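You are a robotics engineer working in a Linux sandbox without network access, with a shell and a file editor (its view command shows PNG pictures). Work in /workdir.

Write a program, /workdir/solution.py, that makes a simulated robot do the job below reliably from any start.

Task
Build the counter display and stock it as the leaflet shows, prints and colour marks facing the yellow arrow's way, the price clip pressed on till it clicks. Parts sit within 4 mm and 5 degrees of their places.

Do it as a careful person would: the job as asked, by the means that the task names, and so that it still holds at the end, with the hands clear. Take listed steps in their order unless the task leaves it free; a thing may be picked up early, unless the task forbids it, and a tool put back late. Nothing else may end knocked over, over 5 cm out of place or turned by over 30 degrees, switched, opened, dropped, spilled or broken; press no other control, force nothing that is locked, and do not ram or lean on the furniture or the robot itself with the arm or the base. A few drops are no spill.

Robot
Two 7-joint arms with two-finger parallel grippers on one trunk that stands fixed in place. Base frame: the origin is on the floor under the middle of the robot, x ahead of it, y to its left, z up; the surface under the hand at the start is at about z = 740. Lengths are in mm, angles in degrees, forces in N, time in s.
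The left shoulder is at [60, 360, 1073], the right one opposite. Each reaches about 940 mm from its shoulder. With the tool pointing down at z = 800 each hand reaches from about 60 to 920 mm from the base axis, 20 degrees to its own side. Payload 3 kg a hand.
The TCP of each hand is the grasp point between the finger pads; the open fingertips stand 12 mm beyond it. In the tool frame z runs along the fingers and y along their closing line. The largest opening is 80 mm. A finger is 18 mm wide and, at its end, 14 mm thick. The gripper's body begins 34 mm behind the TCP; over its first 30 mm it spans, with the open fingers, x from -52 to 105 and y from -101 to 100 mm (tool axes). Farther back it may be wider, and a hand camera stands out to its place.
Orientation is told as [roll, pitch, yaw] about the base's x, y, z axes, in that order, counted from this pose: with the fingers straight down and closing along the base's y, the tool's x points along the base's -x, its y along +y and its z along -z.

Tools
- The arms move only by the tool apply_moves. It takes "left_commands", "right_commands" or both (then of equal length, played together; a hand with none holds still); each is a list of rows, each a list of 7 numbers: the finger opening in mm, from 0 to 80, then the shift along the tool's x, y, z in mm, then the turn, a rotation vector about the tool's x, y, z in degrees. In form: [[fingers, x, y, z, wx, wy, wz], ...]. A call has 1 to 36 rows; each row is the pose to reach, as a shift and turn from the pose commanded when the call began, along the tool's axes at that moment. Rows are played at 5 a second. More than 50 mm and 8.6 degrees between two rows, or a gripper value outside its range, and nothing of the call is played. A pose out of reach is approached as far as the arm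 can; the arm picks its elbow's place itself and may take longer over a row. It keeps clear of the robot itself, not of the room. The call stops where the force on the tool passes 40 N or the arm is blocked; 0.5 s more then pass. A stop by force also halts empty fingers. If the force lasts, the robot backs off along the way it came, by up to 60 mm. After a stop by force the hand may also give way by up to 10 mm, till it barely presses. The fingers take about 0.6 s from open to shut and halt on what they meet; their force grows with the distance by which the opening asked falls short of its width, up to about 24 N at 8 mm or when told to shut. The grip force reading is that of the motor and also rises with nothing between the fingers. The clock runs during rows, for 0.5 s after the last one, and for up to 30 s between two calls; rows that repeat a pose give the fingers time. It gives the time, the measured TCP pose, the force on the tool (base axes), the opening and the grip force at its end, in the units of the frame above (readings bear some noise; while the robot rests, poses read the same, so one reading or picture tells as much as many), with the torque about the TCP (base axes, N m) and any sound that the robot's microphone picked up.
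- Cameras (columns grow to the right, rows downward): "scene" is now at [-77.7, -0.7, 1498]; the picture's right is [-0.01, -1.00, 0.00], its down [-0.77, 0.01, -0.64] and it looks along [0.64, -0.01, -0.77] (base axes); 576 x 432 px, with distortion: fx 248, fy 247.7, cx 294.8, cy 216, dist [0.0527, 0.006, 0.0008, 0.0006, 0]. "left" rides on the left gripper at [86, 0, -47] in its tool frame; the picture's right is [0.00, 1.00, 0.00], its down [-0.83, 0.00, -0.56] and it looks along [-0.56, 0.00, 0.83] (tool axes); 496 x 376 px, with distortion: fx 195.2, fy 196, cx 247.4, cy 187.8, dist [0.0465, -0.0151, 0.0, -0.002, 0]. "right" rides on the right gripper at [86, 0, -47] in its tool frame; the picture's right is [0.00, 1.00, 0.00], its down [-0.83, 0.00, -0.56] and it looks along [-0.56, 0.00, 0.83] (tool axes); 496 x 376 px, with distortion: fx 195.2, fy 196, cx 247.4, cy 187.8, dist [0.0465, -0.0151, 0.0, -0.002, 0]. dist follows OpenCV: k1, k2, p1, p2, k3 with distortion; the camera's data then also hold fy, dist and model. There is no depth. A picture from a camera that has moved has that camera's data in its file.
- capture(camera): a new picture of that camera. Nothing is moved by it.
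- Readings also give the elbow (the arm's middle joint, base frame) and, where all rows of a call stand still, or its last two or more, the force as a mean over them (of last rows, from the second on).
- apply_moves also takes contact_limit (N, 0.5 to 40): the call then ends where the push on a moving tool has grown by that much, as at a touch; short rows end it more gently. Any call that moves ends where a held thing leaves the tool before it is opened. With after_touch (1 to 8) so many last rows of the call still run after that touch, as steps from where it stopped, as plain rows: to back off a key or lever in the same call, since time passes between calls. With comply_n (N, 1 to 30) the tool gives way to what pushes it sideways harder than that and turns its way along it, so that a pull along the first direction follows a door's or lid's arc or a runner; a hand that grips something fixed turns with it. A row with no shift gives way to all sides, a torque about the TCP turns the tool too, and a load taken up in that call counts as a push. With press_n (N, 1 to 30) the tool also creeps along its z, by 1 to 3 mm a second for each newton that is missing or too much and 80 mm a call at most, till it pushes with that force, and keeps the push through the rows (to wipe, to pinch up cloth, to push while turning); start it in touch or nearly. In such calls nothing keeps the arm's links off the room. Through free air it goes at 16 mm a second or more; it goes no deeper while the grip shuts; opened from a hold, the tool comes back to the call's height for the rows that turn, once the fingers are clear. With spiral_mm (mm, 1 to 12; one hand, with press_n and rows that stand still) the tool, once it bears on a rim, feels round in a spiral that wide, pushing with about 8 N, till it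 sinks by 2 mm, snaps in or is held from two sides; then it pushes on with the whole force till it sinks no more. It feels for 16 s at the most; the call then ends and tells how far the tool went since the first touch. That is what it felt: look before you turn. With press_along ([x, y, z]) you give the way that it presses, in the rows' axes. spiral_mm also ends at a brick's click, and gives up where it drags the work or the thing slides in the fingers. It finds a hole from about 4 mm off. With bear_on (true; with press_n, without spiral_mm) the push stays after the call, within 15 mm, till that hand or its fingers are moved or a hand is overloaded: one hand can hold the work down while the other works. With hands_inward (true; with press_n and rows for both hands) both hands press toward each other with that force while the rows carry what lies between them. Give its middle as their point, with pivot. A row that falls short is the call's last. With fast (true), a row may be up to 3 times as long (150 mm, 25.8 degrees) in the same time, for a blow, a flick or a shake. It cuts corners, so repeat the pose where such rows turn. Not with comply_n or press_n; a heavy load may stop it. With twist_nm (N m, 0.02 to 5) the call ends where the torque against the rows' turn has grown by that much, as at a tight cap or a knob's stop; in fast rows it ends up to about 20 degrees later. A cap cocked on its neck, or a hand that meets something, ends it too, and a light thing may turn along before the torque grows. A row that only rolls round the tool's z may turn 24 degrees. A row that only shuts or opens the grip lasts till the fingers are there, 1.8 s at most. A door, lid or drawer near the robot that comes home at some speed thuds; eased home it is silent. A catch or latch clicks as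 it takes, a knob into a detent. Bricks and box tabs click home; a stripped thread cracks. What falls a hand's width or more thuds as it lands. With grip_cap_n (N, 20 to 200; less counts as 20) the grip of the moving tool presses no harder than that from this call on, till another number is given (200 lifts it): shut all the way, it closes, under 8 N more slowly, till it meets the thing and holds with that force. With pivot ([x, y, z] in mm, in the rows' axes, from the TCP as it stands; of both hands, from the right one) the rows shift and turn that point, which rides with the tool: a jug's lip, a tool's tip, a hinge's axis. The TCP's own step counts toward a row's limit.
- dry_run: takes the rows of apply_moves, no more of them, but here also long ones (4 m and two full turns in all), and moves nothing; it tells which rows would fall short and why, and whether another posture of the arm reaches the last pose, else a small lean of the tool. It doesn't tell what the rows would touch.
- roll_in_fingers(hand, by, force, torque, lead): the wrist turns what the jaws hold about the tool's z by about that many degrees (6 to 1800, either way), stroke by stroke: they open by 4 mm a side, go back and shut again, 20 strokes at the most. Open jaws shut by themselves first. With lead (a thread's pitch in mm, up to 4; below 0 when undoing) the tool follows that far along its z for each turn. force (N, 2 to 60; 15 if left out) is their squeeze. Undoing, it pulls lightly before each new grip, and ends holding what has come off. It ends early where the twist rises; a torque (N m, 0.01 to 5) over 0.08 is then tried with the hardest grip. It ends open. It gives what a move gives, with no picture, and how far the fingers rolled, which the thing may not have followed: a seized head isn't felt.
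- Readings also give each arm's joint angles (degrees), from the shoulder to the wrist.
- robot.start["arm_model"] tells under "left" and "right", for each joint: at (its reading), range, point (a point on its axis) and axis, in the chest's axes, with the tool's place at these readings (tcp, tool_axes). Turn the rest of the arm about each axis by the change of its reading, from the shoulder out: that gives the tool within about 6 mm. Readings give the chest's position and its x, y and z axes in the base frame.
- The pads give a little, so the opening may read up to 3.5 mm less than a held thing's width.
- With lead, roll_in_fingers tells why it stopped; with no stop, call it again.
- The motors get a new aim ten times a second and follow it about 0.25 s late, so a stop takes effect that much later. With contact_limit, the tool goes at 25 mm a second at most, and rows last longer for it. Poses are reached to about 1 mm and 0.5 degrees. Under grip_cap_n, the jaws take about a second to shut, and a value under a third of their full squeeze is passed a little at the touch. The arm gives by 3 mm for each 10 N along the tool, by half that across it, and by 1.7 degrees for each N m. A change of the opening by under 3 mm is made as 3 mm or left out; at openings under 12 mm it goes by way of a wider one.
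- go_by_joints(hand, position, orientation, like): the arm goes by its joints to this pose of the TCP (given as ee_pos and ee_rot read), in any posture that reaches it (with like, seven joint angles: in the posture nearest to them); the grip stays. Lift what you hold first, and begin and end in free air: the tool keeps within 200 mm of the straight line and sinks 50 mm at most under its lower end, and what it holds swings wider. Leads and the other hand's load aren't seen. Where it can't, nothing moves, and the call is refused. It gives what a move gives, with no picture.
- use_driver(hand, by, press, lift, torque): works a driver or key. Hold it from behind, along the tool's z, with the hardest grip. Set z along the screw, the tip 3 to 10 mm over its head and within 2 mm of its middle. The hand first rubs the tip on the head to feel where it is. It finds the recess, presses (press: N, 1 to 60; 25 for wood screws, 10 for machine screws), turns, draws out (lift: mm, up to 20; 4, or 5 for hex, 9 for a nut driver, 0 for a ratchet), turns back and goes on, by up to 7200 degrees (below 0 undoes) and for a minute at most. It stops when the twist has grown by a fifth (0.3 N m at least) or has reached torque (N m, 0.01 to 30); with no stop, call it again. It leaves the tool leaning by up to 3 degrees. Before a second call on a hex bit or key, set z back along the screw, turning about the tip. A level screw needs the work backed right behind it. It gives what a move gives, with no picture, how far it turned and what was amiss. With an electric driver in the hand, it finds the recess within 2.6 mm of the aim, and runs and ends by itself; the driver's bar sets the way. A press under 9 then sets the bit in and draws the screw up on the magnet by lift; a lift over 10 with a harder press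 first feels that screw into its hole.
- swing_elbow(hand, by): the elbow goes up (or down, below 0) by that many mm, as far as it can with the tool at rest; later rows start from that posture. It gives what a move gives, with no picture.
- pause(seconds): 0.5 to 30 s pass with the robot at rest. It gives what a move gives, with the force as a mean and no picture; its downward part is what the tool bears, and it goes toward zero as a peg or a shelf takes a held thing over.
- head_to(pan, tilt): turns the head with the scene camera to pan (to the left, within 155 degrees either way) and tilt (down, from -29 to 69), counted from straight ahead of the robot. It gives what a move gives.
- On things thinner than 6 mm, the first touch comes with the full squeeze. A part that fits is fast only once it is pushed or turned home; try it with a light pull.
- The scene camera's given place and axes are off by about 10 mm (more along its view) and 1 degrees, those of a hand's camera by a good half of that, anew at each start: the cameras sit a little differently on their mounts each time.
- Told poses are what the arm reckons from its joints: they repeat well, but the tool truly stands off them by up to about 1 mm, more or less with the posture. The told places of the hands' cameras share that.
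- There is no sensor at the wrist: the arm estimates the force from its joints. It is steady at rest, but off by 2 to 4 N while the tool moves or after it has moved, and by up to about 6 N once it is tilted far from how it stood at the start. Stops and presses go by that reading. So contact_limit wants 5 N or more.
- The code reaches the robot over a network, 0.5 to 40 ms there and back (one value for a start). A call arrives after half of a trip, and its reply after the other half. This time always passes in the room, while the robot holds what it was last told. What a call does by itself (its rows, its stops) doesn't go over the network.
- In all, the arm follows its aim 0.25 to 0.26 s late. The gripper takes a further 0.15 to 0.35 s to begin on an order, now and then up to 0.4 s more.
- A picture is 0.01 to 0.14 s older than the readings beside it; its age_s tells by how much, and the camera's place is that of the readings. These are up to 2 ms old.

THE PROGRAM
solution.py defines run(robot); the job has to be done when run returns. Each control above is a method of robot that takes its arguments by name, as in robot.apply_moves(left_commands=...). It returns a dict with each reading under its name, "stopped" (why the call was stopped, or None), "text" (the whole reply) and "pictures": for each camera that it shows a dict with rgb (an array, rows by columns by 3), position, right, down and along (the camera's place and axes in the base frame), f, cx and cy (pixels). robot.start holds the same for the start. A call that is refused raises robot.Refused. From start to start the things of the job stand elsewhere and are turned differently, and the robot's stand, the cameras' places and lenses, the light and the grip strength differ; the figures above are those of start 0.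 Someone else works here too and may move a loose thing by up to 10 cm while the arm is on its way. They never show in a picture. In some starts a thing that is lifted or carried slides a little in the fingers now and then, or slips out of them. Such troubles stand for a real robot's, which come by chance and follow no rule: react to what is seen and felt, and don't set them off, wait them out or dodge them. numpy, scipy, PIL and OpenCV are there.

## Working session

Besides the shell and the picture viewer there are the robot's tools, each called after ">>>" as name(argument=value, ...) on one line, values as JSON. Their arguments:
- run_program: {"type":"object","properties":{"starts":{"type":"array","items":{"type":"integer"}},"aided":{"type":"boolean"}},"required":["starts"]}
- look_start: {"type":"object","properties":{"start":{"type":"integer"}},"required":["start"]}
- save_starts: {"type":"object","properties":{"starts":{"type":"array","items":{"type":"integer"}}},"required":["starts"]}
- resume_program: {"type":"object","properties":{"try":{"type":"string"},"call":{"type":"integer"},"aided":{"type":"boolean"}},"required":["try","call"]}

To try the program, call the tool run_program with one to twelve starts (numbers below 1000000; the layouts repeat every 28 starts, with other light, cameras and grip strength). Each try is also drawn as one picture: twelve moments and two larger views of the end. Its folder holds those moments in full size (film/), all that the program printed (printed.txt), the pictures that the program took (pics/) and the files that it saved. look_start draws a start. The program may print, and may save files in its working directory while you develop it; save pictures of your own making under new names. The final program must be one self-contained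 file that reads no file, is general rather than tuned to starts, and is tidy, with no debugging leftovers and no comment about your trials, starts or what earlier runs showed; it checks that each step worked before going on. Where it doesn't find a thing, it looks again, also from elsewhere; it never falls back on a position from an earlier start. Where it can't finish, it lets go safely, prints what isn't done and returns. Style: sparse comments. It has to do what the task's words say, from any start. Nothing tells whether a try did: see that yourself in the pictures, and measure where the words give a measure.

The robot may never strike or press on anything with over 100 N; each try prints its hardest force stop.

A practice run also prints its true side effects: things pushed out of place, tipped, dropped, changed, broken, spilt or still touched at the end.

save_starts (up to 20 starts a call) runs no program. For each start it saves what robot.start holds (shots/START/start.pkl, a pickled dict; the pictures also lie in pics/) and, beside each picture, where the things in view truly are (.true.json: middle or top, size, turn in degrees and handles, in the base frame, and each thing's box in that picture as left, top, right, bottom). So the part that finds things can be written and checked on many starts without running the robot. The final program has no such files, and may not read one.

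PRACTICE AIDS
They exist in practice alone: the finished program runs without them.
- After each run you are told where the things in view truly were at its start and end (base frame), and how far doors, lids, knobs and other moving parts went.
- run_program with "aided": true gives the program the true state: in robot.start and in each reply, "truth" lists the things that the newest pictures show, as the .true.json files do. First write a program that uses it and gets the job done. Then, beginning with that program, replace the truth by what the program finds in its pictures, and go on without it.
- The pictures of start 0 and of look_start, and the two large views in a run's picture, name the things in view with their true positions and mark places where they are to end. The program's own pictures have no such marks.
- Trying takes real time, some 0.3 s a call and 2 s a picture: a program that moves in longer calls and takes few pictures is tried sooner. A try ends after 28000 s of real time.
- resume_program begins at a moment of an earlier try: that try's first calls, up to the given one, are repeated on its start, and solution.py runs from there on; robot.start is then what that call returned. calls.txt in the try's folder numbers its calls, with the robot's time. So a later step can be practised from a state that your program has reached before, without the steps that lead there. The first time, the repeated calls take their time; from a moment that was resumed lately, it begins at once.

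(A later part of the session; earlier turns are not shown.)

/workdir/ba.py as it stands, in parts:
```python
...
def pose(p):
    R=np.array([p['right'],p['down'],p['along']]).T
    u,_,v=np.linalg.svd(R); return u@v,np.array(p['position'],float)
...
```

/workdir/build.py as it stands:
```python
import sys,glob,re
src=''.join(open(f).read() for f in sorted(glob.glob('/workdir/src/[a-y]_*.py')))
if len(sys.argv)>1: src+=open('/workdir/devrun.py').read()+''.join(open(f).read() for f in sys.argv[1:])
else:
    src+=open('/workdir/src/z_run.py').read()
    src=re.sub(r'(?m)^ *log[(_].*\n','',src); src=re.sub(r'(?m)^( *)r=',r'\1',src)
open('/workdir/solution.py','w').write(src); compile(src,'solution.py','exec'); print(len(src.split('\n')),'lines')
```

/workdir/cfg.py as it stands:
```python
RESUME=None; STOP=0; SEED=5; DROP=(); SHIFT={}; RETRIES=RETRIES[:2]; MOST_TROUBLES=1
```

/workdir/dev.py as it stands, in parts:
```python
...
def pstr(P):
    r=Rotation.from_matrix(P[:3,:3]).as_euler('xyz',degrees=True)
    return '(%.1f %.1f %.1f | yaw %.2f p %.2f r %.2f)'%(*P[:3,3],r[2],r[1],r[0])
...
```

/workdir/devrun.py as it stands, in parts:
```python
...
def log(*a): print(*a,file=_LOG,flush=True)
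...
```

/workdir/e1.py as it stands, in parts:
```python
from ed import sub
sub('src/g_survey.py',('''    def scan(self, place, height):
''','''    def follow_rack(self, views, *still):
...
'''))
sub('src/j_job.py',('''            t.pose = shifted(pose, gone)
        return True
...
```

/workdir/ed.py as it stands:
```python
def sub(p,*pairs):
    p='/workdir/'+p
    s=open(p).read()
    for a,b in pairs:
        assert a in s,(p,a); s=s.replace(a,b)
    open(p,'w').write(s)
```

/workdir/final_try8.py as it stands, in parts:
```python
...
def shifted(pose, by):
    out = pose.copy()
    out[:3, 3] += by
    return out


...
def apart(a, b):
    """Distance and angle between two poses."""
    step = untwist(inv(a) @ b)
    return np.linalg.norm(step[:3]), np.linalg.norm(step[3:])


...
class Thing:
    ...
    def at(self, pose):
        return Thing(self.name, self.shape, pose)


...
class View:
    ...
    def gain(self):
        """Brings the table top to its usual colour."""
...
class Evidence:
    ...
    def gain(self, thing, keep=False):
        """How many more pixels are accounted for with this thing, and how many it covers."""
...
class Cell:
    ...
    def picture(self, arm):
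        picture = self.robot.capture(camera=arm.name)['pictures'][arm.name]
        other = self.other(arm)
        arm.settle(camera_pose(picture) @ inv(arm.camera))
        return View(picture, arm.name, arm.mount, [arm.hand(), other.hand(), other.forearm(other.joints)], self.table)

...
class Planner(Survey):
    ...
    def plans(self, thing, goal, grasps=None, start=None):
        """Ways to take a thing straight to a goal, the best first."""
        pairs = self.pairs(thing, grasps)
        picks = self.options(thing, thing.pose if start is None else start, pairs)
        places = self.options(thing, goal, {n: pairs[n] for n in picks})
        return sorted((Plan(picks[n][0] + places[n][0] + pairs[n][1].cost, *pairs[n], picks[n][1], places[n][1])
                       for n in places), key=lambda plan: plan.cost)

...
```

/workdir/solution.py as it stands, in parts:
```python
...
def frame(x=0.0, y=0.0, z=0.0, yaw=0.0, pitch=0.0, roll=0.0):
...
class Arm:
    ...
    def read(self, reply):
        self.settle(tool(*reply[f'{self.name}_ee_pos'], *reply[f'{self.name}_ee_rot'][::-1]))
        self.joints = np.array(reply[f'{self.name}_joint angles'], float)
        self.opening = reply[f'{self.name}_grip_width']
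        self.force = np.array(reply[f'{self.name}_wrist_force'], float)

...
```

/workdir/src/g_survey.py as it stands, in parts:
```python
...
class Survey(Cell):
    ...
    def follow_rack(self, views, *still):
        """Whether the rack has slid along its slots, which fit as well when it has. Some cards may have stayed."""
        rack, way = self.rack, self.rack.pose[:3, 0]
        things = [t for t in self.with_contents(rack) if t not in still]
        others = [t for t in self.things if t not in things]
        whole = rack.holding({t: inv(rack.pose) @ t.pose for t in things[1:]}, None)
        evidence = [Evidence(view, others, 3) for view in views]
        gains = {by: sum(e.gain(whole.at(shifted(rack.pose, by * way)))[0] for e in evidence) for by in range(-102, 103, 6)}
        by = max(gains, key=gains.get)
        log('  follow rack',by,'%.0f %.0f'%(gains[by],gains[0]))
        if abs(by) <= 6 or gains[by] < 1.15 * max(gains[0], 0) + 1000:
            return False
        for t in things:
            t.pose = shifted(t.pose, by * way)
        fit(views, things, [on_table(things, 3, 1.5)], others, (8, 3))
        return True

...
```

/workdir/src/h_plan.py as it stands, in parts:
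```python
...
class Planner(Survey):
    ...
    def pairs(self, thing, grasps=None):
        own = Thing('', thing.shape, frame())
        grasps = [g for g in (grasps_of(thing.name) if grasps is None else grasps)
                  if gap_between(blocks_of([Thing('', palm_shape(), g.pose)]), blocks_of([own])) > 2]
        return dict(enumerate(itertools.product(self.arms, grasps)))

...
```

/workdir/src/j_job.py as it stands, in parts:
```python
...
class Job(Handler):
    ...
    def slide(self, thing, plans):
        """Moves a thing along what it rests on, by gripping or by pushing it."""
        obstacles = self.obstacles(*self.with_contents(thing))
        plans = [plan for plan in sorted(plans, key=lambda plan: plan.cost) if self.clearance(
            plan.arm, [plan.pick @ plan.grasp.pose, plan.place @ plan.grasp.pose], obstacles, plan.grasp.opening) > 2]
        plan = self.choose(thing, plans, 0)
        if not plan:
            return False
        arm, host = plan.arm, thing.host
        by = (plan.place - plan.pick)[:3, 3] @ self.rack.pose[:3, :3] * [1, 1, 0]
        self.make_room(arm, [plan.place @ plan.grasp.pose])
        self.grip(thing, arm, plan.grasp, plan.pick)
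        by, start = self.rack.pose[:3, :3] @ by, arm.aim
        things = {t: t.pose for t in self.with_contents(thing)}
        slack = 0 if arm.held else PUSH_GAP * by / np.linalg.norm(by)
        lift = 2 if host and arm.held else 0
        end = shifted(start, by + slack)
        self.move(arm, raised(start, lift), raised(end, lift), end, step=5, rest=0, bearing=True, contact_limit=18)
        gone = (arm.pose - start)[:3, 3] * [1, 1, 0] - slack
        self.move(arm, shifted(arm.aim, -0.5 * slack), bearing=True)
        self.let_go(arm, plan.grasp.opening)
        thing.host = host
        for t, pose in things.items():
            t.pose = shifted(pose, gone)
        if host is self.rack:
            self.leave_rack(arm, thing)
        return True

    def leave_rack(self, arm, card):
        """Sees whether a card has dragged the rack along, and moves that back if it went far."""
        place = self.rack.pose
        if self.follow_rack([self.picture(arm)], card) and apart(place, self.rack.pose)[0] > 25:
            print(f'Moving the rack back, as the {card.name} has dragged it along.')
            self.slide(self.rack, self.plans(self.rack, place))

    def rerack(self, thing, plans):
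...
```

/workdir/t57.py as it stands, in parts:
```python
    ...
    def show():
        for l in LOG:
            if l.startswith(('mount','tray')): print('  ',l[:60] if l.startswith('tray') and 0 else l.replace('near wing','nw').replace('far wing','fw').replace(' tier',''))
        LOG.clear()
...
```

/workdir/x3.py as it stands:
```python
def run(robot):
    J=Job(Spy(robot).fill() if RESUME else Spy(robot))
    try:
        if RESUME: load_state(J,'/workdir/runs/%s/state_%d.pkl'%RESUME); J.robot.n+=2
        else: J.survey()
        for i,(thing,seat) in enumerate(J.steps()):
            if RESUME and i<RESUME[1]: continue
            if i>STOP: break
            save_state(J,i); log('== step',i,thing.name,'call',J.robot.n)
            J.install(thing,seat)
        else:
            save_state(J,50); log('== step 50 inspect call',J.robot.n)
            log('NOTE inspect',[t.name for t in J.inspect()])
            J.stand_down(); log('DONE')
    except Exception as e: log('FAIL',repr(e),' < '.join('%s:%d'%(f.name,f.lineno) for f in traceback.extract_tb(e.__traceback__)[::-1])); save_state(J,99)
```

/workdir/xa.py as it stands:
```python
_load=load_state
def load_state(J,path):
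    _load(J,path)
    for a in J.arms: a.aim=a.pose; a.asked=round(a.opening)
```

```bash
cd /workdir && cat > xb.py <<'EOF'
_load2=load_state
def load_state(J,path):
    _load2(J,path)
    J.header.pose=J.rack.pose@frame(-100)
    if LEAVE: J.leave_rack(J.right,J.header)
    log('rack',pstr(J.rack.pose),'header',pstr(J.header.pose))
EOF
echo "RESUME=('077_start305',0); STOP=1; SEED=5; DROP=(); LEAVE=True" > cfg.py; python build.py cfg.py devstate.py xa.py xb.py x3.py; python -c "import ast;ast.parse(open('solution.py').read())"
```

```text
3000 lines
```

>>> resume_program(try="076_start305", call=63)

```text
start 305: the program ran to its end; ended at 320 s after 128 calls; force stops 0; side effects: none; picture: runs/078_start305/film.png
truly, at the start (base frame, mm): display base middle [481.0, 16.0, 758.0], turned -91.0 degrees; stepped wing middle [449.0, 384.0, 849.0], turned -101.0 degrees; stepped wing middle [443.0, 351.0, 849.0], turned -101.0 degrees; back brace middle [429.0, 282.0, 777.0], turned -11.0 degrees; header card middle [436.0, 317.0, 799.0], turned -11.0 degrees; round topper middle [340.0, 243.0, 785.0], turned -11.0 degrees; lip balm tier middle [499.0, -295.0, 762.0], turned -90.0 degrees; lip balm carton middle [305.0, -294.0, 785.0], turned -90.0 degrees; lip balm carton middle [305.0, -182.0, 785.0], turned -90.0 degrees; lip balm carton middle [302.0, -486.0, 776.0], turned 111.0 degrees; serum tier middle [565.0, -295.0, 762.0], turned -90.0 degrees; serum bottle middle [305.0, -350.0, 788.0], turned -90.0 degrees; serum bottle middle [363.0, -327.0, 788.0], turned -90.0 degrees; serum bottle middle [305.0, -238.0, 788.0], turned -90.0 degrees; cream tier middle [433.0, -294.0, 762.0], turned -90.0 degrees; cream carton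 middle [393.0, -476.0, 782.0], turned -71.0 degrees
truly, at the end (base frame, mm): display base middle [484.0, 13.0, 758.0], turned -91.0 degrees; stepped wing middle [409.0, 393.0, 849.0], turned -101.0 degrees; stepped wing middle [499.0, 125.0, 844.0], turned -91.0 degrees; back brace middle [388.0, 290.0, 777.0], turned -11.0 degrees; header card middle [298.0, 344.0, 799.0], turned -11.0 degrees; round topper middle [299.0, 251.0, 785.0], turned -11.0 degrees; lip balm tier middle [499.0, -295.0, 762.0], turned -90.0 degrees; lip balm carton middle [305.0, -294.0, 785.0], turned -90.0 degrees; lip balm carton middle [305.0, -182.0, 785.0], turned -90.0 degrees; lip balm carton middle [302.0, -486.0, 776.0], turned 111.0 degrees; serum tier middle [565.0, -295.0, 762.0], turned -90.0 degrees; serum bottle middle [305.0, -350.0, 788.0], turned -90.0 degrees; serum bottle middle [363.0, -327.0, 788.0], turned -90.0 degrees; serum bottle middle [305.0, -238.0, 788.0], turned -90.0 degrees; cream tier middle [433.0, -294.0, 762.0], turned -90.0 degrees; cream carton middle [393.0, -476.0, 782.0], turned -71.0 degrees
Moving the rack back, as the header has dragged it along.
Looking again, as the near wing has left the fingers.
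```

```bash
cd /workdir; grep -v "dry every" runs/078_start305/log.txt | cut -c1-200 | head -70; grep -n "follow rack\|MOVED\|TROUBLE\|FAIL\|== step" runs/078_start305/log.txt
```

```text
#51 capture right -> p000
  follow rack -42 9613 130
rack (394.2 323.9 749.0 | -11.0 0.0 0.0) header (337.9 335.0 749.0 | -11.0 0.0 0.0)
== step 0 clip call 53
  plan header right 7.1 (0.0 0.0 86.0 | 0.0 15.0 0.0) of 556
#55 apply r t134 n2 [317.0, 338.9, 891.4] [168.4, -0.1, -0.7] w 34.5 F [-0.2, -0.3, -0.7] {'grip_cap_n': 200} 
#57 apply r t139 n20 [334.0, 335.6, 886.3] [24.8, 11.8, -0.3] w 34.5 F [-2.3, -0.1, -0.1]  
#58 apply r t141 n7 [338.1, 334.8, 885.1] [-10.6, 15.1, 0.0] w 34.5 F [-3.3, 0.9, 0.2]  
#59 capture right -> p001
  follow rack 0 5084 5084
  recheck header 0.48 [ 2.5  0.6  0.  -0.   0.  -0.5]
#60 apply r t142 n1 [340.7, 335.8, 862.6] [-11.4, 15.1, 0.1] w 34.5 F [-0.9, -1.0, 1.6]  
#61 apply r t146 n15 [340.5, 335.1, 834.4] [-11.4, 15.0, 0.1] w 34.5 F [-3.5, -1.5, 3.2] {'contact_limit': 8} 
#62 apply r t147 n2 [340.5, 335.1, 834.5] [-11.4, 15.0, 0.1] w 3.5 F [-3.5, -1.3, 3.4]  
#63 apply r t150 n11 [299.3, 342.7, 834.6] [-11.4, 15.0, 0.1] w 3.5 F [-1.4, 0.0, -0.4] {'contact_limit': 18} 
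#64 apply r t151 n2 [299.3, 342.7, 834.7] [-11.4, 15.0, 0.1] w 3.5 F [-1.5, -0.2, -0.4]  
#65 apply r t152 n2 [299.3, 342.7, 834.8] [-11.4, 15.0, 0.1] w 34.5 F [-1.5, 0.0, -0.2]  
#66 apply r t154 n2 [299.0, 342.8, 856.7] [-11.4, 15.0, 0.1] w 34.5 F [-1.2, -1.3, -1.4] {'contact_limit': 12} 
#67 apply r t155 n3 [298.5, 342.9, 884.8] [-11.5, 14.9, -0.2] w 34.5 F [-3.0, 0.4, 1.1]  
#68 capture right -> p002
  follow rack 0 3118 3118
#70 apply r t160 n23 [430.8, -569.3, 1142.0] [0.1, 0.0, 0.0] w 34.5 F [-1.5, -1.5, -1.1]  
#71 go_by r t163 n0 [430.1, -569.7, 1140.0] [0.1, -0.1, -0.2] w 34.5 F [-2.4, 0.2, 1.5] {'hand': 'right'} 
  plan clip left 3.0 (0.0 0.0 -2.0 | 0.0 0.0 0.0) of 12
#73 apply l t164 n2 [430.6, 570.3, 1139.9] [-0.3, -0.1, 0.1] w 26.2 F [-0.9, 1.1, -0.6] {'grip_cap_n': 200} 
#75 apply l t169 n23 [435.1, 224.9, 827.1] [-10.7, -0.2, 0.3] w 26.2 F [-1.4, 0.9, 0.1]  
#76 capture left -> p003
  follow rack 0 30186 30186
  recheck clip 0.89 [-0.2  0.4 -0.  -0.  -0.  -0.1]
#77 apply l t171 n1 [433.9, 225.5, 804.2] [-10.7, -0.2, 0.4] w 26.2 F [-0.7, 0.4, 0.5]  
#78 apply l t174 n15 [433.7, 225.5, 777.2] [-11.0, -0.2, 0.0] w 26.2 F [-1.4, 0.6, 1.0] {'contact_limit': 8} 
#79 apply l t176 n2 [433.7, 225.4, 777.4] [-11.0, -0.2, 0.0] w 10.1 F [-1.0, 1.1, 0.9]  
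#80 apply l t177 n4 [433.7, 225.6, 791.0] [-11.0, -0.2, 0.0] w 10.1 F [-2.0, 0.9, -1.1] {'contact_limit': 20} 
#82 apply l t182 n20 [374.3, 15.3, 819.2] [-91.2, -0.6, 0.0] w 10.1 F [-2.2, 1.5, 0.6]  
#84 apply r t188 n23 [570.5, -101.4, 954.2] [145.9, -32.1, -0.1] w 34.5 F [-3.2, -0.9, -0.1]  
#85 apply r t189 n5 [589.0, -39.8, 927.5] [165.2, -35.9, -0.2] w 34.5 F [-1.5, -0.1, 0.2]  
#86 apply r t191 n2 [589.0, -39.9, 927.6] [165.2, -35.9, -0.2] w 79.8 F [-1.6, 0.0, 0.2]  
#87 capture right -> p004
#88 capture left -> p005
  held still 1.10 0.32 0.79 slid 1.06 0.32 0.80 [ 0.3 -0.  -0.7  0.3 -0.1  0.2]
  sight clip [ 0.3 -0.  -0.7  0.3  0.   0.2] clip 0.79/143 base 0.58/1133
  cross 0.55
#89 apply l t192 n1 [372.6, 14.9, 807.8] [-91.2, -0.2, 0.5] w 10.1 F [-1.4, 1.7, 0.4]  
#90 apply l t195 n10 [371.8, 15.0, 792.9] [-91.2, -0.1, 0.5] w 10.1 F [-1.1, -0.2, 0.1] {'contact_limit': 8} 
#91 apply l t196 n4 [375.4, 14.7, 792.8] [-91.1, -0.1, 0.5] w 10.1 F [-1.7, 0.4, 0.2]  
#92 apply l t198 n7 [375.5, 14.7, 779.6] [-91.1, -0.1, 0.4] w 10.1 F [-1.0, 0.8, 1.5] {'contact_limit': 8} stopped in row 6 (left hand): the force on the tool changed by as much as was asked; the c
#93 pause r t199 n0 [589.1, -39.9, 927.6] [165.2, -35.9, -0.2] w 79.8 F [-1.3, -0.1, -0.2] {'seconds': 0.5} 
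  lowered clip left 2.3
#94 apply l t200 n2 [375.6, 14.5, 779.2] [-91.2, -0.2, 0.4] w 10.1 F [-0.8, 1.3, 4.8]  
#95 apply l t201 n2 [375.8, 14.2, 779.2] [-91.2, -0.2, 0.4] w 10.1 F [-1.5, 2.6, 11.3]  
#96 apply l t202 n2 [375.8, 14.1, 779.0] [-91.2, -0.2, 0.5] w 10.1 F [-0.7, 1.4, 16.0]  
#97 apply l t203 n2 [376.0, 14.1, 778.1] [-91.2, -0.2, 0.4] w 10.1 F [-4.1, 2.5, 21.0]   heard: snap
#98 apply l t204 n2 [376.0, 14.2, 778.3] [-91.2, -0.2, 0.4] w 10.1 F [-1.0, 0.7, 1.7]  
#99 apply l t205 n2 [376.0, 14.2, 778.3] [-91.2, -0.2, 0.4] w 26.0 F [-1.3, 0.8, 1.0]  
#100 apply l t206 n2 [376.3, 14.7, 799.8] [-91.1, -0.2, 0.4] w 26.0 F [-0.3, 1.1, 0.8] {'contact_limit': 12} 
#101 apply l t207 n3 [376.3, 14.3, 827.6] [-91.2, -0.2, 0.4] w 26.0 F [-1.6, -0.4, -0.1]  
#102 capture left -> p006
  placed clip 0.77/100
  sits clip [0.4 0.4 0.7 0.3 0.1 0.1]
== step 1 near wing call 102
#104 apply r t213 n23 [447.4, -509.6, 1114.4] [18.9, -4.3, 0.1] w 79.8 F [-1.7, 0.1, 1.8]  
#105 apply r t214 n4 [430.2, -569.8, 1139.1] [0.1, 0.0, 0.1] w 79.8 F [-3.0, 2.0, 2.8]  
#107 apply l t218 n16 [429.6, 570.9, 1138.7] [-0.1, -0.1, -0.1] w 26.0 F [-1.2, 0.1, 0.2]  
  plan near wing left 1.5 (0.0 63.5 187.0 | 90.0 15.0 0.0) of 32
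#109 apply l t219 n2 [429.6, 570.8, 1138.7] [-0.2, -0.1, -0.1] w 15.2 F [-1.2, 0.1, 0.2] {'grip_cap_n': 200} 
#111 apply l t222 n9 [463.0, 347.3, 985.5] [-11.2, 15.1, -0.3] w 15.2 F [-1.7, 1.5, 0.6]  
#112 capture left -> p007
  follow rack 0 5839 5839
  recheck near wing 0.65 [-0.3  0.5 -0.  -0.   0.1 -0.1]
#113 apply l t223 n1 [463.7, 346.6, 963.3] [-11.2, 15.2, -0.3] w 15.2 F [-1.4, 0.6, 1.2]  
2:  follow rack -42 9613 130
4:== step 0 clip call 53
12:  follow rack 0 5084 5084
23:  follow rack 0 3118 3118
33:  follow rack 0 30186 30186
67:== step 1 near wing call 102
79:  follow rack 0 5839 5839
88:  MOVED the near wing has left the fingers
```

```bash
cd /workdir && cat > e2.py <<'EOF'
from ed import sub
sub('src/j_job.py',('''        if host is self.rack:
            self.leave_rack(arm, thing)
        return True

    def leave_rack(self, arm, card):
        """Sees whether a card has dragged the rack along, and moves that back if it went far."""
        place = self.rack.pose
        if self.follow_rack([self.picture(arm)], card) and apart(place, self.rack.pose)[0] > 25:
            print(f'Moving the rack back, as the {card.name} has dragged it along.')
            self.slide(self.rack, self.plans(self.rack, place))
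''','''        if host is self.rack and self.follow_rack([self.picture(arm)], thing):
            print(f'The rack has moved along with the {thing.name}.')
        return True
'''))
sub('src/g_survey.py',('''        """Whether the rack has slid along its slots, which fit as well when it has. Some cards may have stayed."""
''','''        """Whether the rack has slid lengthwise, which its slots don't show. Its contents follow, but for some."""
'''),('''        gains = {by: sum(e.gain(whole.at(shifted(rack.pose, by * way)))[0] for e in evidence) for by in range(-102, 103, 6)}
''','''        gains = {by: sum(e.gain(whole.at(shifted(rack.pose, by * way)))[0] for e in evidence)
                 for by in range(-102, 103, 6)}
'''))
EOF
python e2.py; sed -n 363,373p src/h_plan.py; python build.py; python lint.py | tail -6; awk 'length>125 {print FILENAME": "FNR": "length}' solution.py; diff final_try8.py solution.py
```

```text
                continue
            picks = self.options(thing, shifted(thing.pose, (0.9 * far - 5) * way[:3, 0]), takes)
            if not picks:
                continue
            cost = min(picks[n][0] + takes[n][1].cost for n in picks) + far / 100 + abs(turn) / 60
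            found = [Plan(starts[n] + last + 2 * cost, *pairs[n], thing.pose, end)
                     for n, (last, _) in self.options(thing, end, pairs).items() if self.clearance(
                         pairs[n][0], [pose @ pairs[n][1].pose for pose in (thing.pose, end)], obstacles, grasps[0].opening) > 2]
            if found and self.relays(thing, goal, end):
                plans += sorted(found, key=lambda plan: plan.cost)[:3]
        return sorted(plans, key=lambda plan: plan.cost)
2900 lines
attrs never read set()
2200 129 pairs[n][0], [pose @ pairs[n][1].pose for pose in (thing.pos
[]
solution.py: 2200: 129
1710a1711,1727
>     def follow_rack(self, views, *still):
>         """Whether the rack has slid lengthwise, which its slots don't show. Its contents follow, but for some."""
>         rack, way = self.rack, self.rack.pose[:3, 0]
>         things = [t for t in self.with_contents(rack) if t not in still]
>         others = [t for t in self.things if t not in things]
>         whole = rack.holding({t: inv(rack.pose) @ t.pose for t in things[1:]}, None)
>         evidence = [Evidence(view, others, 3) for view in views]
>         gains = {by: sum(e.gain(whole.at(shifted(rack.pose, by * way)))[0] for e in evidence)
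>                  for by in range(-102, 103, 6)}
>         by = max(gains, key=gains.get)
>         if abs(by) <= 6 or gains[by] < 1.15 * max(gains[0], 0) + 1000:
>             return False
>         for t in things:
>             t.pose = shifted(t.pose, by * way)
>         fit(views, things, [on_table(things, 3, 1.5)], others, (8, 3))
>         return True
> 
2214a2232,2233
>         if self.rack in (thing, thing.host) and self.follow_rack(views):
>             raise Moved(thing, 'has slid with the rack')
2600a2620,2621
>         if host is self.rack and self.follow_rack([self.picture(arm)], thing):
>             print(f'The rack has moved along with the {thing.name}.')
```

```bash
cd /workdir && cat > e3.py <<'EOF'
from ed import sub
sub('src/h_plan.py',('''                         pairs[n][0], [pose @ pairs[n][1].pose for pose in (thing.pose, end)], obstacles, grasps[0].opening) > 2]
''','''                         pairs[n][0], [pose @ pairs[n][1].pose for pose in (thing.pose, end)], obstacles,
                         grasps[0].opening) > 2]
'''))
sub('src/g_survey.py',('''        """Whether the rack has slid lengthwise, which its slots don't show. Its contents follow, but for some."""
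''','''        """Whether the rack has slid along its slots. What is in it is taken to have gone along, unless named as still."""
'''))
EOF
python e3.py; python build.py; python lint.py | tail -3; python -c "
import ast; ast.parse(open('solution.py').read()); import importlib.util as u; s=u.spec_from_file_location('s','solution.py'); m=u.module_from_spec(s); s.loader.exec_module(m); print(m.run, len(m.RETRIES), m.MOST_TROUBLES)"; grep -n "log(\|open(\|pickle\|truth" solution.py; cp solution.py final_try9.py; cp -r src src_bak12
```

```text
2901 lines
attrs never read set()
[]
<function run at 0x7f2da5c3b060> 14 5
472:        tint = np.log(seen / table)
599:    ratio = np.log((np.maximum(seen, 0) + 15) / (np.maximum(expected, 0) + 15))
767:    return np.log(np.maximum(colours, 0) + 15).astype(np.float32)
```

>>> run_program(starts=[311,312,313,314,315,316,317,318,319,333])

```text
start 311: the program ran to its end; ended at 1131 s after 688 calls; force stops 0; side effects: none; picture: runs/079_start311/film.png
truly, at the start (base frame, mm): display base middle [432.0, 21.0, 758.0], turned -89.0 degrees; stepped wing middle [416.0, 392.0, 849.0], turned -83.0 degrees; stepped wing middle [420.0, 358.0, 849.0], turned -83.0 degrees; back brace middle [427.0, 288.0, 777.0], turned 7.0 degrees; header card middle [423.0, 323.0, 799.0], turned 7.0 degrees; round topper middle [354.0, 224.0, 785.0], turned 7.0 degrees; lip balm tier middle [512.0, -260.0, 762.0], turned -90.0 degrees; lip balm carton middle [318.0, -260.0, 785.0], turned -90.0 degrees; lip balm carton middle [318.0, -148.0, 785.0], turned -90.0 degrees; lip balm carton middle [364.0, -460.0, 751.0], turned 173.0 degrees; serum tier middle [578.0, -260.0, 762.0], turned -90.0 degrees; serum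 bottle middle [318.0, -316.0, 788.0], turned -90.0 degrees; serum bottle middle [376.0, -293.0, 788.0], turned -90.0 degrees; serum bottle middle [318.0, -204.0, 788.0], turned -90.0 degrees; cream tier middle [446.0, -260.0, 762.0], turned -90.0 degrees; cream carton middle [289.0, -433.0, 782.0], turned 84.0 degrees
truly, at the end (base frame, mm): display base middle [434.0, 21.0, 758.0], turned -89.0 degrees; stepped wing middle [448.0, -90.0, 844.0], turned -89.0 degrees; stepped wing middle [445.0, 133.0, 844.0], turned -89.0 degrees; back brace middle [529.0, 23.0, 812.0], turned -90.0 degrees; header card middle [509.0, 22.0, 942.0], turned -89.0 degrees; round topper middle [510.0, -54.0, 990.0], turned -89.0 degrees; lip balm tier middle [377.0, 22.0, 793.0], turned -90.0 degrees; lip balm carton middle [377.0, 87.0, 822.0], turned -89.0 degrees; lip balm carton middle [377.0, 21.0, 822.0], turned -90.0 degrees; lip balm carton middle [377.0, -44.0, 822.0], turned -89.0 degrees; serum tier middle [426.0, 21.0, 829.0], turned -90.0 degrees; serum bottle middle [426.0, 87.0, 861.0], turned 115.0 degrees; serum bottle middle [426.0, 20.0, 861.0], turned 115.0 degrees; serum bottle middle [426.0, -44.0, 861.0], turned -173.0 degrees; cream tier middle [476.0, 23.0, 865.0], turned -89.0 degrees; cream carton middle [476.0, 88.0, 900.0], turned -89.0 degrees
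The display is built and stocked.

start 312: the program ran to its end; ended at 1039 s after 645 calls; force stops 0; side effects: none; picture: runs/079_start312/film.png
truly, at the start (base frame, mm): display base middle [543.0, 72.0, 758.0], turned -92.0 degrees; stepped wing middle [500.0, 441.0, 849.0], turned -89.0 degrees; stepped wing middle [500.0, 406.0, 849.0], turned -89.0 degrees; back brace middle [500.0, 336.0, 777.0], turned 1.0 degrees; header card middle [500.0, 371.0, 799.0], turned 1.0 degrees; round topper middle [421.0, 280.0, 785.0], turned 1.0 degrees; lip balm tier middle [612.0, -210.0, 762.0], turned -90.0 degrees; lip balm carton middle [418.0, -210.0, 785.0], turned -90.0 degrees; lip balm carton middle [418.0, -98.0, 785.0], turned -90.0 degrees; lip balm carton middle [418.0, -322.0, 785.0], turned -90.0 degrees; serum tier middle [678.0, -210.0, 762.0], turned -90.0 degrees; serum bottle middle [418.0, -266.0, 788.0], turned -90.0 degrees; serum bottle middle [476.0, -243.0, 788.0], turned -90.0 degrees; serum bottle middle [418.0, -154.0, 788.0], turned -90.0 degrees; cream tier middle [546.0, -210.0, 762.0], turned -90.0 degrees; cream carton middle [505.0, -378.0, 782.0], turned -31.0 degrees
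truly, at the end (base frame, mm): display base middle [545.0, 72.0, 758.0], turned -91.0 degrees; stepped wing middle [555.0, -40.0, 844.0], turned -91.0 degrees; stepped wing middle [560.0, 183.0, 844.0], turned -91.0 degrees; back brace middle [641.0, 69.0, 812.0], turned -91.0 degrees; header card middle [621.0, 70.0, 942.0], turned -91.0 degrees; round topper middle [619.0, -4.0, 990.0], turned -92.0 degrees; lip balm tier middle [488.0, 74.0, 793.0], turned -91.0 degrees; lip balm carton middle [489.0, 141.0, 822.0], turned -91.0 degrees; lip balm carton middle [489.0, 74.0, 822.0], turned -91.0 degrees; lip balm carton middle [486.0, 8.0, 822.0], turned -91.0 degrees; serum tier middle [538.0, 73.0, 829.0], turned -91.0 degrees; serum bottle middle [539.0, 139.0, 861.0], turned 85.0 degrees; serum bottle middle [538.0, 73.0, 861.0], turned 100.0 degrees; serum bottle middle [537.0, 8.0, 861.0], turned 8.0 degrees; cream tier middle [587.0, 71.0, 865.0], turned -91.0 degrees; cream carton middle [589.0, 136.0, 900.0], turned -92.0 degrees
The display is built and stocked.

start 313: the program ran to its end; ended at 1116 s after 721 calls; force stops 0; side effects: none; picture: runs/079_start313/film.png
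truly, at the start (base frame, mm): display base middle [672.0, -12.0, 758.0], turned -101.0 degrees; stepped wing middle [665.0, 363.0, 849.0], turned -99.0 degrees; stepped wing middle [660.0, 329.0, 849.0], turned -99.0 degrees; back brace middle [649.0, 260.0, 777.0], turned -9.0 degrees; header card middle [654.0, 295.0, 799.0], turned -9.0 degrees; round topper middle [562.0, 218.0, 785.0], turned -9.0 degrees; lip balm tier middle [712.0, -310.0, 762.0], turned -90.0 degrees; lip balm carton middle [518.0, -310.0, 785.0], turned -90.0 degrees; lip balm carton middle [518.0, -198.0, 785.0], turned -90.0 degrees; lip balm carton middle [559.0, -515.0, 751.0], turned 1.0 degrees; serum tier middle [778.0, -310.0, 762.0], turned -90.0 degrees; serum bottle middle [518.0, -366.0, 788.0], turned -90.0 degrees; serum bottle middle [576.0, -343.0, 788.0], turned -90.0 degrees; serum bottle middle [683.0, -485.0, 779.0], turned -120.0 degrees; cream tier middle [646.0, -310.0, 762.0], turned -90.0 degrees; cream carton middle [484.0, -483.0, 782.0], turned -163.0 degrees
truly, at the end (base frame, mm): display base middle [671.0, -13.0, 758.0], turned -101.0 degrees; stepped wing middle [663.0, -125.0, 844.0], turned -101.0 degrees; stepped wing middle [705.0, 94.0, 844.0], turned -101.0 degrees; back brace middle [765.0, -32.0, 812.0], turned -101.0 degrees; header card middle [745.0, -28.0, 942.0], turned -101.0 degrees; round topper middle [732.0, -101.0, 990.0], turned -101.0 degrees; lip balm tier middle [615.0, -3.0, 793.0], turned -101.0 degrees; lip balm carton middle [628.0, 62.0, 822.0], turned -101.0 degrees; lip balm carton middle [616.0, -2.0, 822.0], turned -101.0 degrees; lip balm carton middle [602.0, -68.0, 822.0], turned -101.0 degrees; serum tier middle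 [664.0, -12.0, 829.0], turned -101.0 degrees; serum bottle middle [676.0, 53.0, 861.0], turned -2.0 degrees; serum bottle middle [663.0, -12.0, 861.0], turned 83.0 degrees; serum bottle middle [651.0, -77.0, 861.0], turned -2.0 degrees; cream tier middle [713.0, -22.0, 865.0], turned -101.0 degrees; cream carton middle [724.0, 43.0, 900.0], turned -101.0 degrees
Looking again, as the pink serum has left the fingers.
The display is built and stocked.

start 314: the program ran to its end; ended at 1564 s after 930 calls; force stops 0; side effects: cd pack00 on the floor; picture: runs/079_start314/film.png
truly, at the start (base frame, mm): display base middle [553.0, 61.0, 758.0], turned -8.0 degrees; stepped wing middle [592.0, 404.0, 849.0], turned -89.0 degrees; stepped wing middle [593.0, 369.0, 849.0], turned -89.0 degrees; back brace middle [593.0, 299.0, 777.0], turned 1.0 degrees; header card middle [592.0, 334.0, 799.0], turned 1.0 degrees; round topper middle [513.0, 243.0, 785.0], turned 1.0 degrees; lip balm tier middle [653.0, -242.0, 762.0], turned -86.0 degrees; lip balm carton middle [460.0, -257.0, 785.0], turned -86.0 degrees; lip balm carton middle [451.0, -146.0, 785.0], turned -86.0 degrees; lip balm carton middle [443.0, -427.0, 776.0], turned -131.0 degrees; serum tier middle [735.0, -323.0, 762.0], turned 102.0 degrees; serum bottle middle [464.0, -313.0, 788.0], turned -86.0 degrees; serum bottle middle [520.0, -286.0, 788.0], turned -86.0 degrees; serum bottle middle [455.0, -201.0, 788.0], turned -86.0 degrees; cream tier middle [587.0, -247.0, 762.0], turned -86.0 degrees; cream carton middle [581.0, -461.0, 758.0], turned 77.0 degrees
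truly, at the end (base frame, mm): display base middle [555.0, 62.0, 758.0], turned -8.0 degrees; stepped wing middle [667.0, 58.0, 844.0], turned -8.0 degrees; stepped wing middle [446.0, 88.0, 844.0], turned -8.0 degrees; back brace middle [568.0, 156.0, 812.0], turned -8.0 degrees; header card middle [504.0, 336.0, 799.0], turned 1.0 degrees; round topper middle [514.0, 242.0, 785.0], turned 1.0 degrees; lip balm tier middle [547.0, 5.0, 793.0], turned -8.0 degrees; lip balm carton middle [277.0, -109.0, 11.0], turned -149.0 degrees; lip balm carton middle [451.0, -146.0, 785.0], turned -86.0 degrees; lip balm carton middle [443.0, -427.0, 776.0], turned -131.0 degrees; serum tier middle [555.0, 54.0, 829.0], turned -8.0 degrees; serum bottle middle [490.0, 63.0, 861.0], turned 177.0 degrees; serum bottle middle [555.0, 54.0, 861.0], turned -163.0 degrees; serum bottle middle [621.0, 45.0, 861.0], turned -113.0 degrees; cream tier middle [561.0, 102.0, 865.0], turned -8.0 degrees; cream carton middle [495.0, 111.0, 900.0], turned -8.0 degrees
Looking again, as the clip has left the fingers.
Looking again, as the pink lip balm has left the fingers.
Trying again, as the pink lip balm is not to be seen.
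Trying again, as the pink lip balm is not to be seen.
Trying again, as the pink lip balm is not to be seen.
Trying again, as the pink lip balm is not to be seen.
Stopped: the pink lip balm is not to be seen.
Not in place: pink lip balm, green lip balm, yellow lip balm, header, topper.

start 315: the program ran to its end; ended at 1151 s after 698 calls; force stops 0; side effects: none; picture: runs/079_start315/film.png
truly, at the start (base frame, mm): display base middle [351.0, 92.0, 758.0], turned -83.0 degrees; stepped wing middle [395.0, 478.0, 849.0], turned -92.0 degrees; stepped wing middle [394.0, 443.0, 849.0], turned -92.0 degrees; back brace middle [391.0, 373.0, 777.0], turned -2.0 degrees; header card middle [392.0, 408.0, 799.0], turned -2.0 degrees; round topper middle [309.0, 321.0, 785.0], turned -2.0 degrees; lip balm tier middle [453.0, -203.0, 762.0], turned -89.0 degrees; lip balm carton middle [259.0, -204.0, 785.0], turned -89.0 degrees; lip balm carton middle [258.0, -92.0, 785.0], turned -89.0 degrees; lip balm carton middle [288.0, -384.0, 776.0], turned -46.0 degrees; serum tier middle [519.0, -202.0, 762.0], turned -89.0 degrees; serum bottle middle [259.0, -260.0, 788.0], turned -89.0 degrees; serum bottle middle [317.0, -237.0, 788.0], turned -89.0 degrees; serum bottle middle [258.0, -148.0, 788.0], turned -89.0 degrees; cream tier middle [387.0, -203.0, 762.0], turned -89.0 degrees; cream carton middle [387.0, -389.0, 782.0], turned -130.0 degrees
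truly, at the end (base frame, mm): display base middle [353.0, 93.0, 758.0], turned -83.0 degrees; stepped wing middle [378.0, -17.0, 844.0], turned -83.0 degrees; stepped wing middle [353.0, 205.0, 844.0], turned -83.0 degrees; back brace middle [448.0, 103.0, 812.0], turned -83.0 degrees; header card middle [428.0, 101.0, 942.0], turned -83.0 degrees; round topper middle [437.0, 26.0, 990.0], turned -84.0 degrees; lip balm tier middle [296.0, 86.0, 793.0], turned -84.0 degrees; lip balm carton middle [288.0, 152.0, 822.0], turned -83.0 degrees; lip balm carton middle [295.0, 86.0, 822.0], turned -84.0 degrees; lip balm carton middle [303.0, 20.0, 822.0], turned -83.0 degrees; serum tier middle [346.0, 92.0, 829.0], turned -84.0 degrees; serum bottle middle [338.0, 157.0, 861.0], turned 35.0 degrees; serum bottle middle [346.0, 92.0, 861.0], turned 152.0 degrees; serum bottle middle [353.0, 25.0, 861.0], turned -168.0 degrees; cream tier middle [395.0, 97.0, 865.0], turned -83.0 degrees; cream carton middle [386.0, 162.0, 900.0], turned -83.0 degrees
The display is built and stocked.

start 316: the program ran to its end; ended at 1103 s after 704 calls; force stops 0; side effects: none; picture: runs/079_start316/film.png
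truly, at the start (base frame, mm): display base middle [526.0, 24.0, 758.0], turned -90.0 degrees; stepped wing middle [547.0, 387.0, 849.0], turned -105.0 degrees; stepped wing middle [538.0, 354.0, 849.0], turned -105.0 degrees; back brace middle [519.0, 286.0, 777.0], turned -15.0 degrees; header card middle [529.0, 320.0, 799.0], turned -15.0 degrees; round topper middle [428.0, 254.0, 785.0], turned -15.0 degrees; lip balm tier middle [604.0, -302.0, 762.0], turned -90.0 degrees; lip balm carton middle [410.0, -304.0, 785.0], turned -90.0 degrees; lip balm carton middle [409.0, -192.0, 785.0], turned -90.0 degrees; lip balm carton middle [478.0, -480.0, 776.0], turned -109.0 degrees; serum tier middle [670.0, -302.0, 762.0], turned -90.0 degrees; serum bottle middle [411.0, -360.0, 788.0], turned -90.0 degrees; serum bottle middle [469.0, -336.0, 788.0], turned -90.0 degrees; serum bottle middle [410.0, -248.0, 788.0], turned -90.0 degrees; cream tier middle [538.0, -303.0, 762.0], turned -90.0 degrees; cream carton middle [537.0, -513.0, 753.0], turned -14.0 degrees
truly, at the end (base frame, mm): display base middle [527.0, 36.0, 758.0], turned -89.0 degrees; stepped wing middle [542.0, -75.0, 844.0], turned -89.0 degrees; stepped wing middle [538.0, 147.0, 844.0], turned -89.0 degrees; back brace middle [623.0, 37.0, 812.0], turned -89.0 degrees; header card middle [603.0, 37.0, 942.0], turned -89.0 degrees; round topper middle [604.0, -38.0, 990.0], turned -89.0 degrees; lip balm tier middle [472.0, 35.0, 793.0], turned -89.0 degrees; lip balm carton middle [470.0, 101.0, 822.0], turned -89.0 degrees; lip balm carton middle [472.0, 35.0, 822.0], turned -89.0 degrees; lip balm carton middle [473.0, -30.0, 822.0], turned -89.0 degrees; serum tier middle [520.0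, 36.0, 829.0], turned -89.0 degrees; serum bottle middle [519.0, 102.0, 861.0], turned 114.0 degrees; serum bottle middle [520.0, 36.0, 861.0], turned 116.0 degrees; serum bottle middle [521.0, -30.0, 861.0], turned 106.0 degrees; cream tier middle [570.0, 36.0, 865.0], turned -89.0 degrees; cream carton middle [570.0, 101.0, 900.0], turned -89.0 degrees
The display is built and stocked.

start 317: the program ran to its end; ended at 1119 s after 701 calls; force stops 0; side effects: none; picture: runs/079_start317/film.png
truly, at the start (base frame, mm): display base middle [423.0, 36.0, 758.0], turned 13.0 degrees; stepped wing middle [375.0, 415.0, 849.0], turned -95.0 degrees; stepped wing middle [372.0, 381.0, 849.0], turned -95.0 degrees; back brace middle [366.0, 311.0, 777.0], turned -5.0 degrees; header card middle [369.0, 346.0, 799.0], turned -5.0 degrees; round topper middle [282.0, 262.0, 785.0], turned -5.0 degrees; lip balm tier middle [462.0, -260.0, 762.0], turned -90.0 degrees; lip balm carton middle [268.0, -260.0, 785.0], turned -90.0 degrees; lip balm carton middle [268.0, -148.0, 785.0], turned -90.0 degrees; lip balm carton middle [299.0, -463.0, 751.0], turned 13.0 degrees; serum tier middle [528.0, -260.0, 762.0], turned -90.0 degrees; serum bottle middle [268.0, -316.0, 788.0], turned -90.0 degrees; serum bottle middle [326.0, -293.0, 788.0], turned -90.0 degrees; serum bottle middle [268.0, -204.0, 788.0], turned -90.0 degrees; cream tier middle [396.0, -260.0, 762.0], turned -90.0 degrees; cream carton middle [326.0, -359.0, 791.0], turned -90.0 degrees
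truly, at the end (base frame, mm): display base middle [425.0, 38.0, 758.0], turned 13.0 degrees; stepped wing middle [531.0, 75.0, 844.0], turned 13.0 degrees; stepped wing middle [314.0, 26.0, 844.0], turned 13.0 degrees; back brace middle [404.0, 131.0, 812.0], turned 13.0 degrees; header card middle [409.0, 112.0, 942.0], turned 13.0 degrees; round topper middle [483.0, 129.0, 990.0], turned 13.0 degrees; lip balm tier middle [438.0, -17.0, 793.0], turned 12.0 degrees; lip balm carton middle [374.0, -31.0, 822.0], turned 12.0 degrees; lip balm carton middle [439.0, -17.0, 822.0], turned 13.0 degrees; lip balm carton middle [503.0, -3.0, 822.0], turned 13.0 degrees; serum tier middle [428.0, 31.0, 829.0], turned 13.0 degrees; serum bottle middle [364.0, 16.0, 861.0], turned -167.0 degrees; serum bottle middle [428.0, 30.0, 861.0], turned -172.0 degrees; serum bottle middle [492.0, 45.0, 861.0], turned -48.0 degrees; cream tier middle [417.0, 79.0, 865.0], turned 13.0 degrees; cream carton middle [353.0, 64.0, 900.0], turned 12.0 degrees
The display is built and stocked.

start 318: the program ran to its end; ended at 1351 s after 818 calls; force stops 0; side effects: none; picture: runs/079_start318/film.png
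truly, at the start (base frame, mm): display base middle [400.0, 140.0, 758.0], turned -90.0 degrees; stepped wing middle [354.0, 520.0, 849.0], turned -80.0 degrees; stepped wing middle [360.0, 484.0, 849.0], turned -80.0 degrees; back brace middle [372.0, 415.0, 777.0], turned 10.0 degrees; header card middle [366.0, 450.0, 799.0], turned 10.0 degrees; round topper middle [302.0, 347.0, 785.0], turned 10.0 degrees; lip balm tier middle [469.0, -149.0, 762.0], turned -90.0 degrees; lip balm carton middle [275.0, -149.0, 785.0], turned -90.0 degrees; lip balm carton middle [275.0, -37.0, 785.0], turned -90.0 degrees; lip balm carton middle [234.0, -314.0, 776.0], turned -45.0 degrees; serum tier middle [535.0, -149.0, 762.0], turned -90.0 degrees; serum bottle middle [275.0, -205.0, 788.0], turned -90.0 degrees; serum bottle middle [333.0, -182.0, 788.0], turned -90.0 degrees; serum bottle middle [275.0, -93.0, 788.0], turned -90.0 degrees; cream tier middle [397.0, -122.0, 762.0], turned 94.0 degrees; cream carton middle [381.0, -334.0, 782.0], turned 160.0 degrees
truly, at the end (base frame, mm): display base middle [401.0, 143.0, 758.0], turned -90.0 degrees; stepped wing middle [413.0, 32.0, 844.0], turned -90.0 degrees; stepped wing middle [413.0, 255.0, 844.0], turned -90.0 degrees; back brace middle [496.0, 144.0, 812.0], turned -90.0 degrees; header card middle [476.0, 143.0, 942.0], turned -90.0 degrees; round topper middle [477.0, 68.0, 990.0], turned -90.0 degrees; lip balm tier middle [343.0, 144.0, 793.0], turned -90.0 degrees; lip balm carton middle [343.0, 210.0, 822.0], turned -90.0 degrees; lip balm carton middle [343.0, 144.0, 822.0], turned -90.0 degrees; lip balm carton middle [343.0, 78.0, 822.0], turned -90.0 degrees; serum tier middle [394.0, 144.0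, 829.0], turned -90.0 degrees; serum bottle middle [393.0, 210.0, 861.0], turned -150.0 degrees; serum bottle middle [394.0, 144.0, 861.0], turned 65.0 degrees; serum bottle middle [393.0, 78.0, 861.0], turned -167.0 degrees; cream tier middle [443.0, 143.0, 865.0], turned -90.0 degrees; cream carton middle [443.0, 209.0, 900.0], turned -90.0 degrees
Trying again, as there is no free way for the left hand.
Trying again, as there is no free way for the left hand.
The display is built and stocked.

start 319: the program ran to its end; ended at 998 s after 619 calls; force stops 0; side effects: none; picture: runs/079_start319/film.png
truly, at the start (base frame, mm): display base middle [406.0, -47.0, 758.0], turned -97.0 degrees; stepped wing middle [401.0, 307.0, 849.0], turned -89.0 degrees; stepped wing middle [401.0, 272.0, 849.0], turned -89.0 degrees; back brace middle [402.0, 202.0, 777.0], turned 1.0 degrees; header card middle [401.0, 237.0, 799.0], turned 1.0 degrees; round topper middle [322.0, 146.0, 785.0], turned 1.0 degrees; lip balm tier middle [512.0, -360.0, 762.0], turned -90.0 degrees; lip balm carton middle [318.0, -360.0, 785.0], turned -90.0 degrees; lip balm carton middle [318.0, -248.0, 785.0], turned -90.0 degrees; lip balm carton middle [361.0, -538.0, 776.0], turned -52.0 degrees; serum tier middle [578.0, -360.0, 762.0], turned -90.0 degrees; serum bottle middle [318.0, -416.0, 788.0], turned -90.0 degrees; serum bottle middle [376.0, -393.0, 788.0], turned -90.0 degrees; serum bottle middle [318.0, -304.0, 788.0], turned -90.0 degrees; cream tier middle [446.0, -360.0, 762.0], turned -90.0 degrees; cream carton middle [489.0, -535.0, 782.0], turned 60.0 degrees
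truly, at the end (base frame, mm): display base middle [410.0, -47.0, 758.0], turned -97.0 degrees; stepped wing middle [408.0, -159.0, 844.0], turned -97.0 degrees; stepped wing middle [436.0, 62.0, 844.0], turned -97.0 degrees; back brace middle [504.0, -58.0, 812.0], turned -97.0 degrees; header card middle [485.0, -57.0, 942.0], turned -97.0 degrees; round topper middle [476.0, -132.0, 990.0], turned -97.0 degrees; lip balm tier middle [354.0, -40.0, 793.0], turned -97.0 degrees; lip balm carton middle [363.0, 25.0, 822.0], turned -97.0 degrees; lip balm carton middle [354.0, -40.0, 822.0], turned -97.0 degrees; lip balm carton middle [346.0, -105.0, 822.0], turned -97.0 degrees; serum tier middle [402.0, -46.0, 829.0], turned -97.0 degrees; serum bottle middle [410.0, 19.0, 861.0], turned 78.0 degrees; serum bottle middle [402.0, -47.0, 861.0], turned 89.0 degrees; serum bottle middle [393.0, -111.0, 861.0], turned 32.0 degrees; cream tier middle [451.0, -53.0, 865.0], turned -97.0 degrees; cream carton middle [459.0, 13.0, 900.0], turned -97.0 degrees
Looking again, as the cream tier is not where it was.
The display is built and stocked.

start 333: the program ran to its end; ended at 1010 s after 640 calls; force stops 0; side effects: none; picture: runs/079_start333/film.png
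truly, at the start (base frame, mm): display base middle [481.0, 16.0, 758.0], turned -91.0 degrees; stepped wing middle [449.0, 384.0, 849.0], turned -101.0 degrees; stepped wing middle [443.0, 351.0, 849.0], turned -101.0 degrees; back brace middle [429.0, 282.0, 777.0], turned -11.0 degrees; header card middle [436.0, 317.0, 799.0], turned -11.0 degrees; round topper middle [340.0, 243.0, 785.0], turned -11.0 degrees; lip balm tier middle [499.0, -294.0, 762.0], turned -90.0 degrees; lip balm carton middle [305.0, -294.0, 785.0], turned -90.0 degrees; lip balm carton middle [305.0, -182.0, 785.0], turned -90.0 degrees; lip balm carton middle [302.0, -485.0, 776.0], turned 111.0 degrees; serum tier middle [565.0, -295.0, 762.0], turned -90.0 degrees; serum bottle middle [305.0, -350.0, 788.0], turned -90.0 degrees; serum bottle middle [363.0, -327.0, 788.0], turned -90.0 degrees; serum bottle middle [305.0, -238.0, 788.0], turned -90.0 degrees; cream tier middle [433.0, -294.0, 762.0], turned -90.0 degrees; cream carton middle [393.0, -476.0, 782.0], turned -71.0 degrees
truly, at the end (base frame, mm): display base middle [482.0, 15.0, 758.0], turned -91.0 degrees; stepped wing middle [491.0, -97.0, 844.0], turned -91.0 degrees; stepped wing middle [498.0, 126.0, 844.0], turned -91.0 degrees; back brace middle [578.0, 13.0, 812.0], turned -92.0 degrees; header card middle [558.0, 12.0, 942.0], turned -92.0 degrees; round topper middle [556.0, -63.0, 990.0], turned -92.0 degrees; lip balm tier middle [425.0, 16.0, 793.0], turned -92.0 degrees; lip balm carton middle [427.0, 81.0, 822.0], turned -92.0 degrees; lip balm carton middle [426.0, 15.0, 822.0], turned -92.0 degrees; lip balm carton middle [423.0, -50.0, 822.0], turned -92.0 degrees; serum tier middle [474.0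, 15.0, 829.0], turned -92.0 degrees; serum bottle middle [476.0, 81.0, 861.0], turned 109.0 degrees; serum bottle middle [474.0, 16.0, 861.0], turned 111.0 degrees; serum bottle middle [473.0, -51.0, 861.0], turned -148.0 degrees; cream tier middle [524.0, 13.0, 865.0], turned -92.0 degrees; cream carton middle [526.0, 79.0, 900.0], turned -92.0 degrees
The rack has moved along with the header.
The rack has moved along with the header.
The display is built and stocked.
```

```bash
cd /workdir; cmp solution.py final_try9.py && echo same; python - <<'EOF'
from PIL import Image, ImageDraw
import glob
runs=sorted(glob.glob('runs/079_*'))
im=Image.open(runs[0]+'/film.png'); print(im.size, sorted(glob.glob(runs[0]+'/film/*'))[-4:])
W,H=im.size
tiles=[]
for r in runs:
    i=Image.open(r+'/film.png').convert('RGB'); w,h=i.size
    f=sorted(glob.glob(r+'/film/*'))
    t=Image.open(f[-1]).convert('RGB'); t.thumbnail((480,360)); ImageDraw.Draw(t).text((4,4),r[-3:],fill=(255,0,0)); tiles.append(t)
w,h=tiles[0].size
M=Image.new('RGB',(w*4,h*3))
for k,t in enumerate(tiles): M.paste(t,(k%4*w,k//4*h))
M.save('v/end079.png')
EOF
```

```text
same
(1280, 1000) ['runs/079_start311/film/08_620s.png', 'runs/079_start311/film/09_856s.png', 'runs/079_start311/film/10_1005s.png', 'runs/079_start311/film/11_1131s.png']
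```

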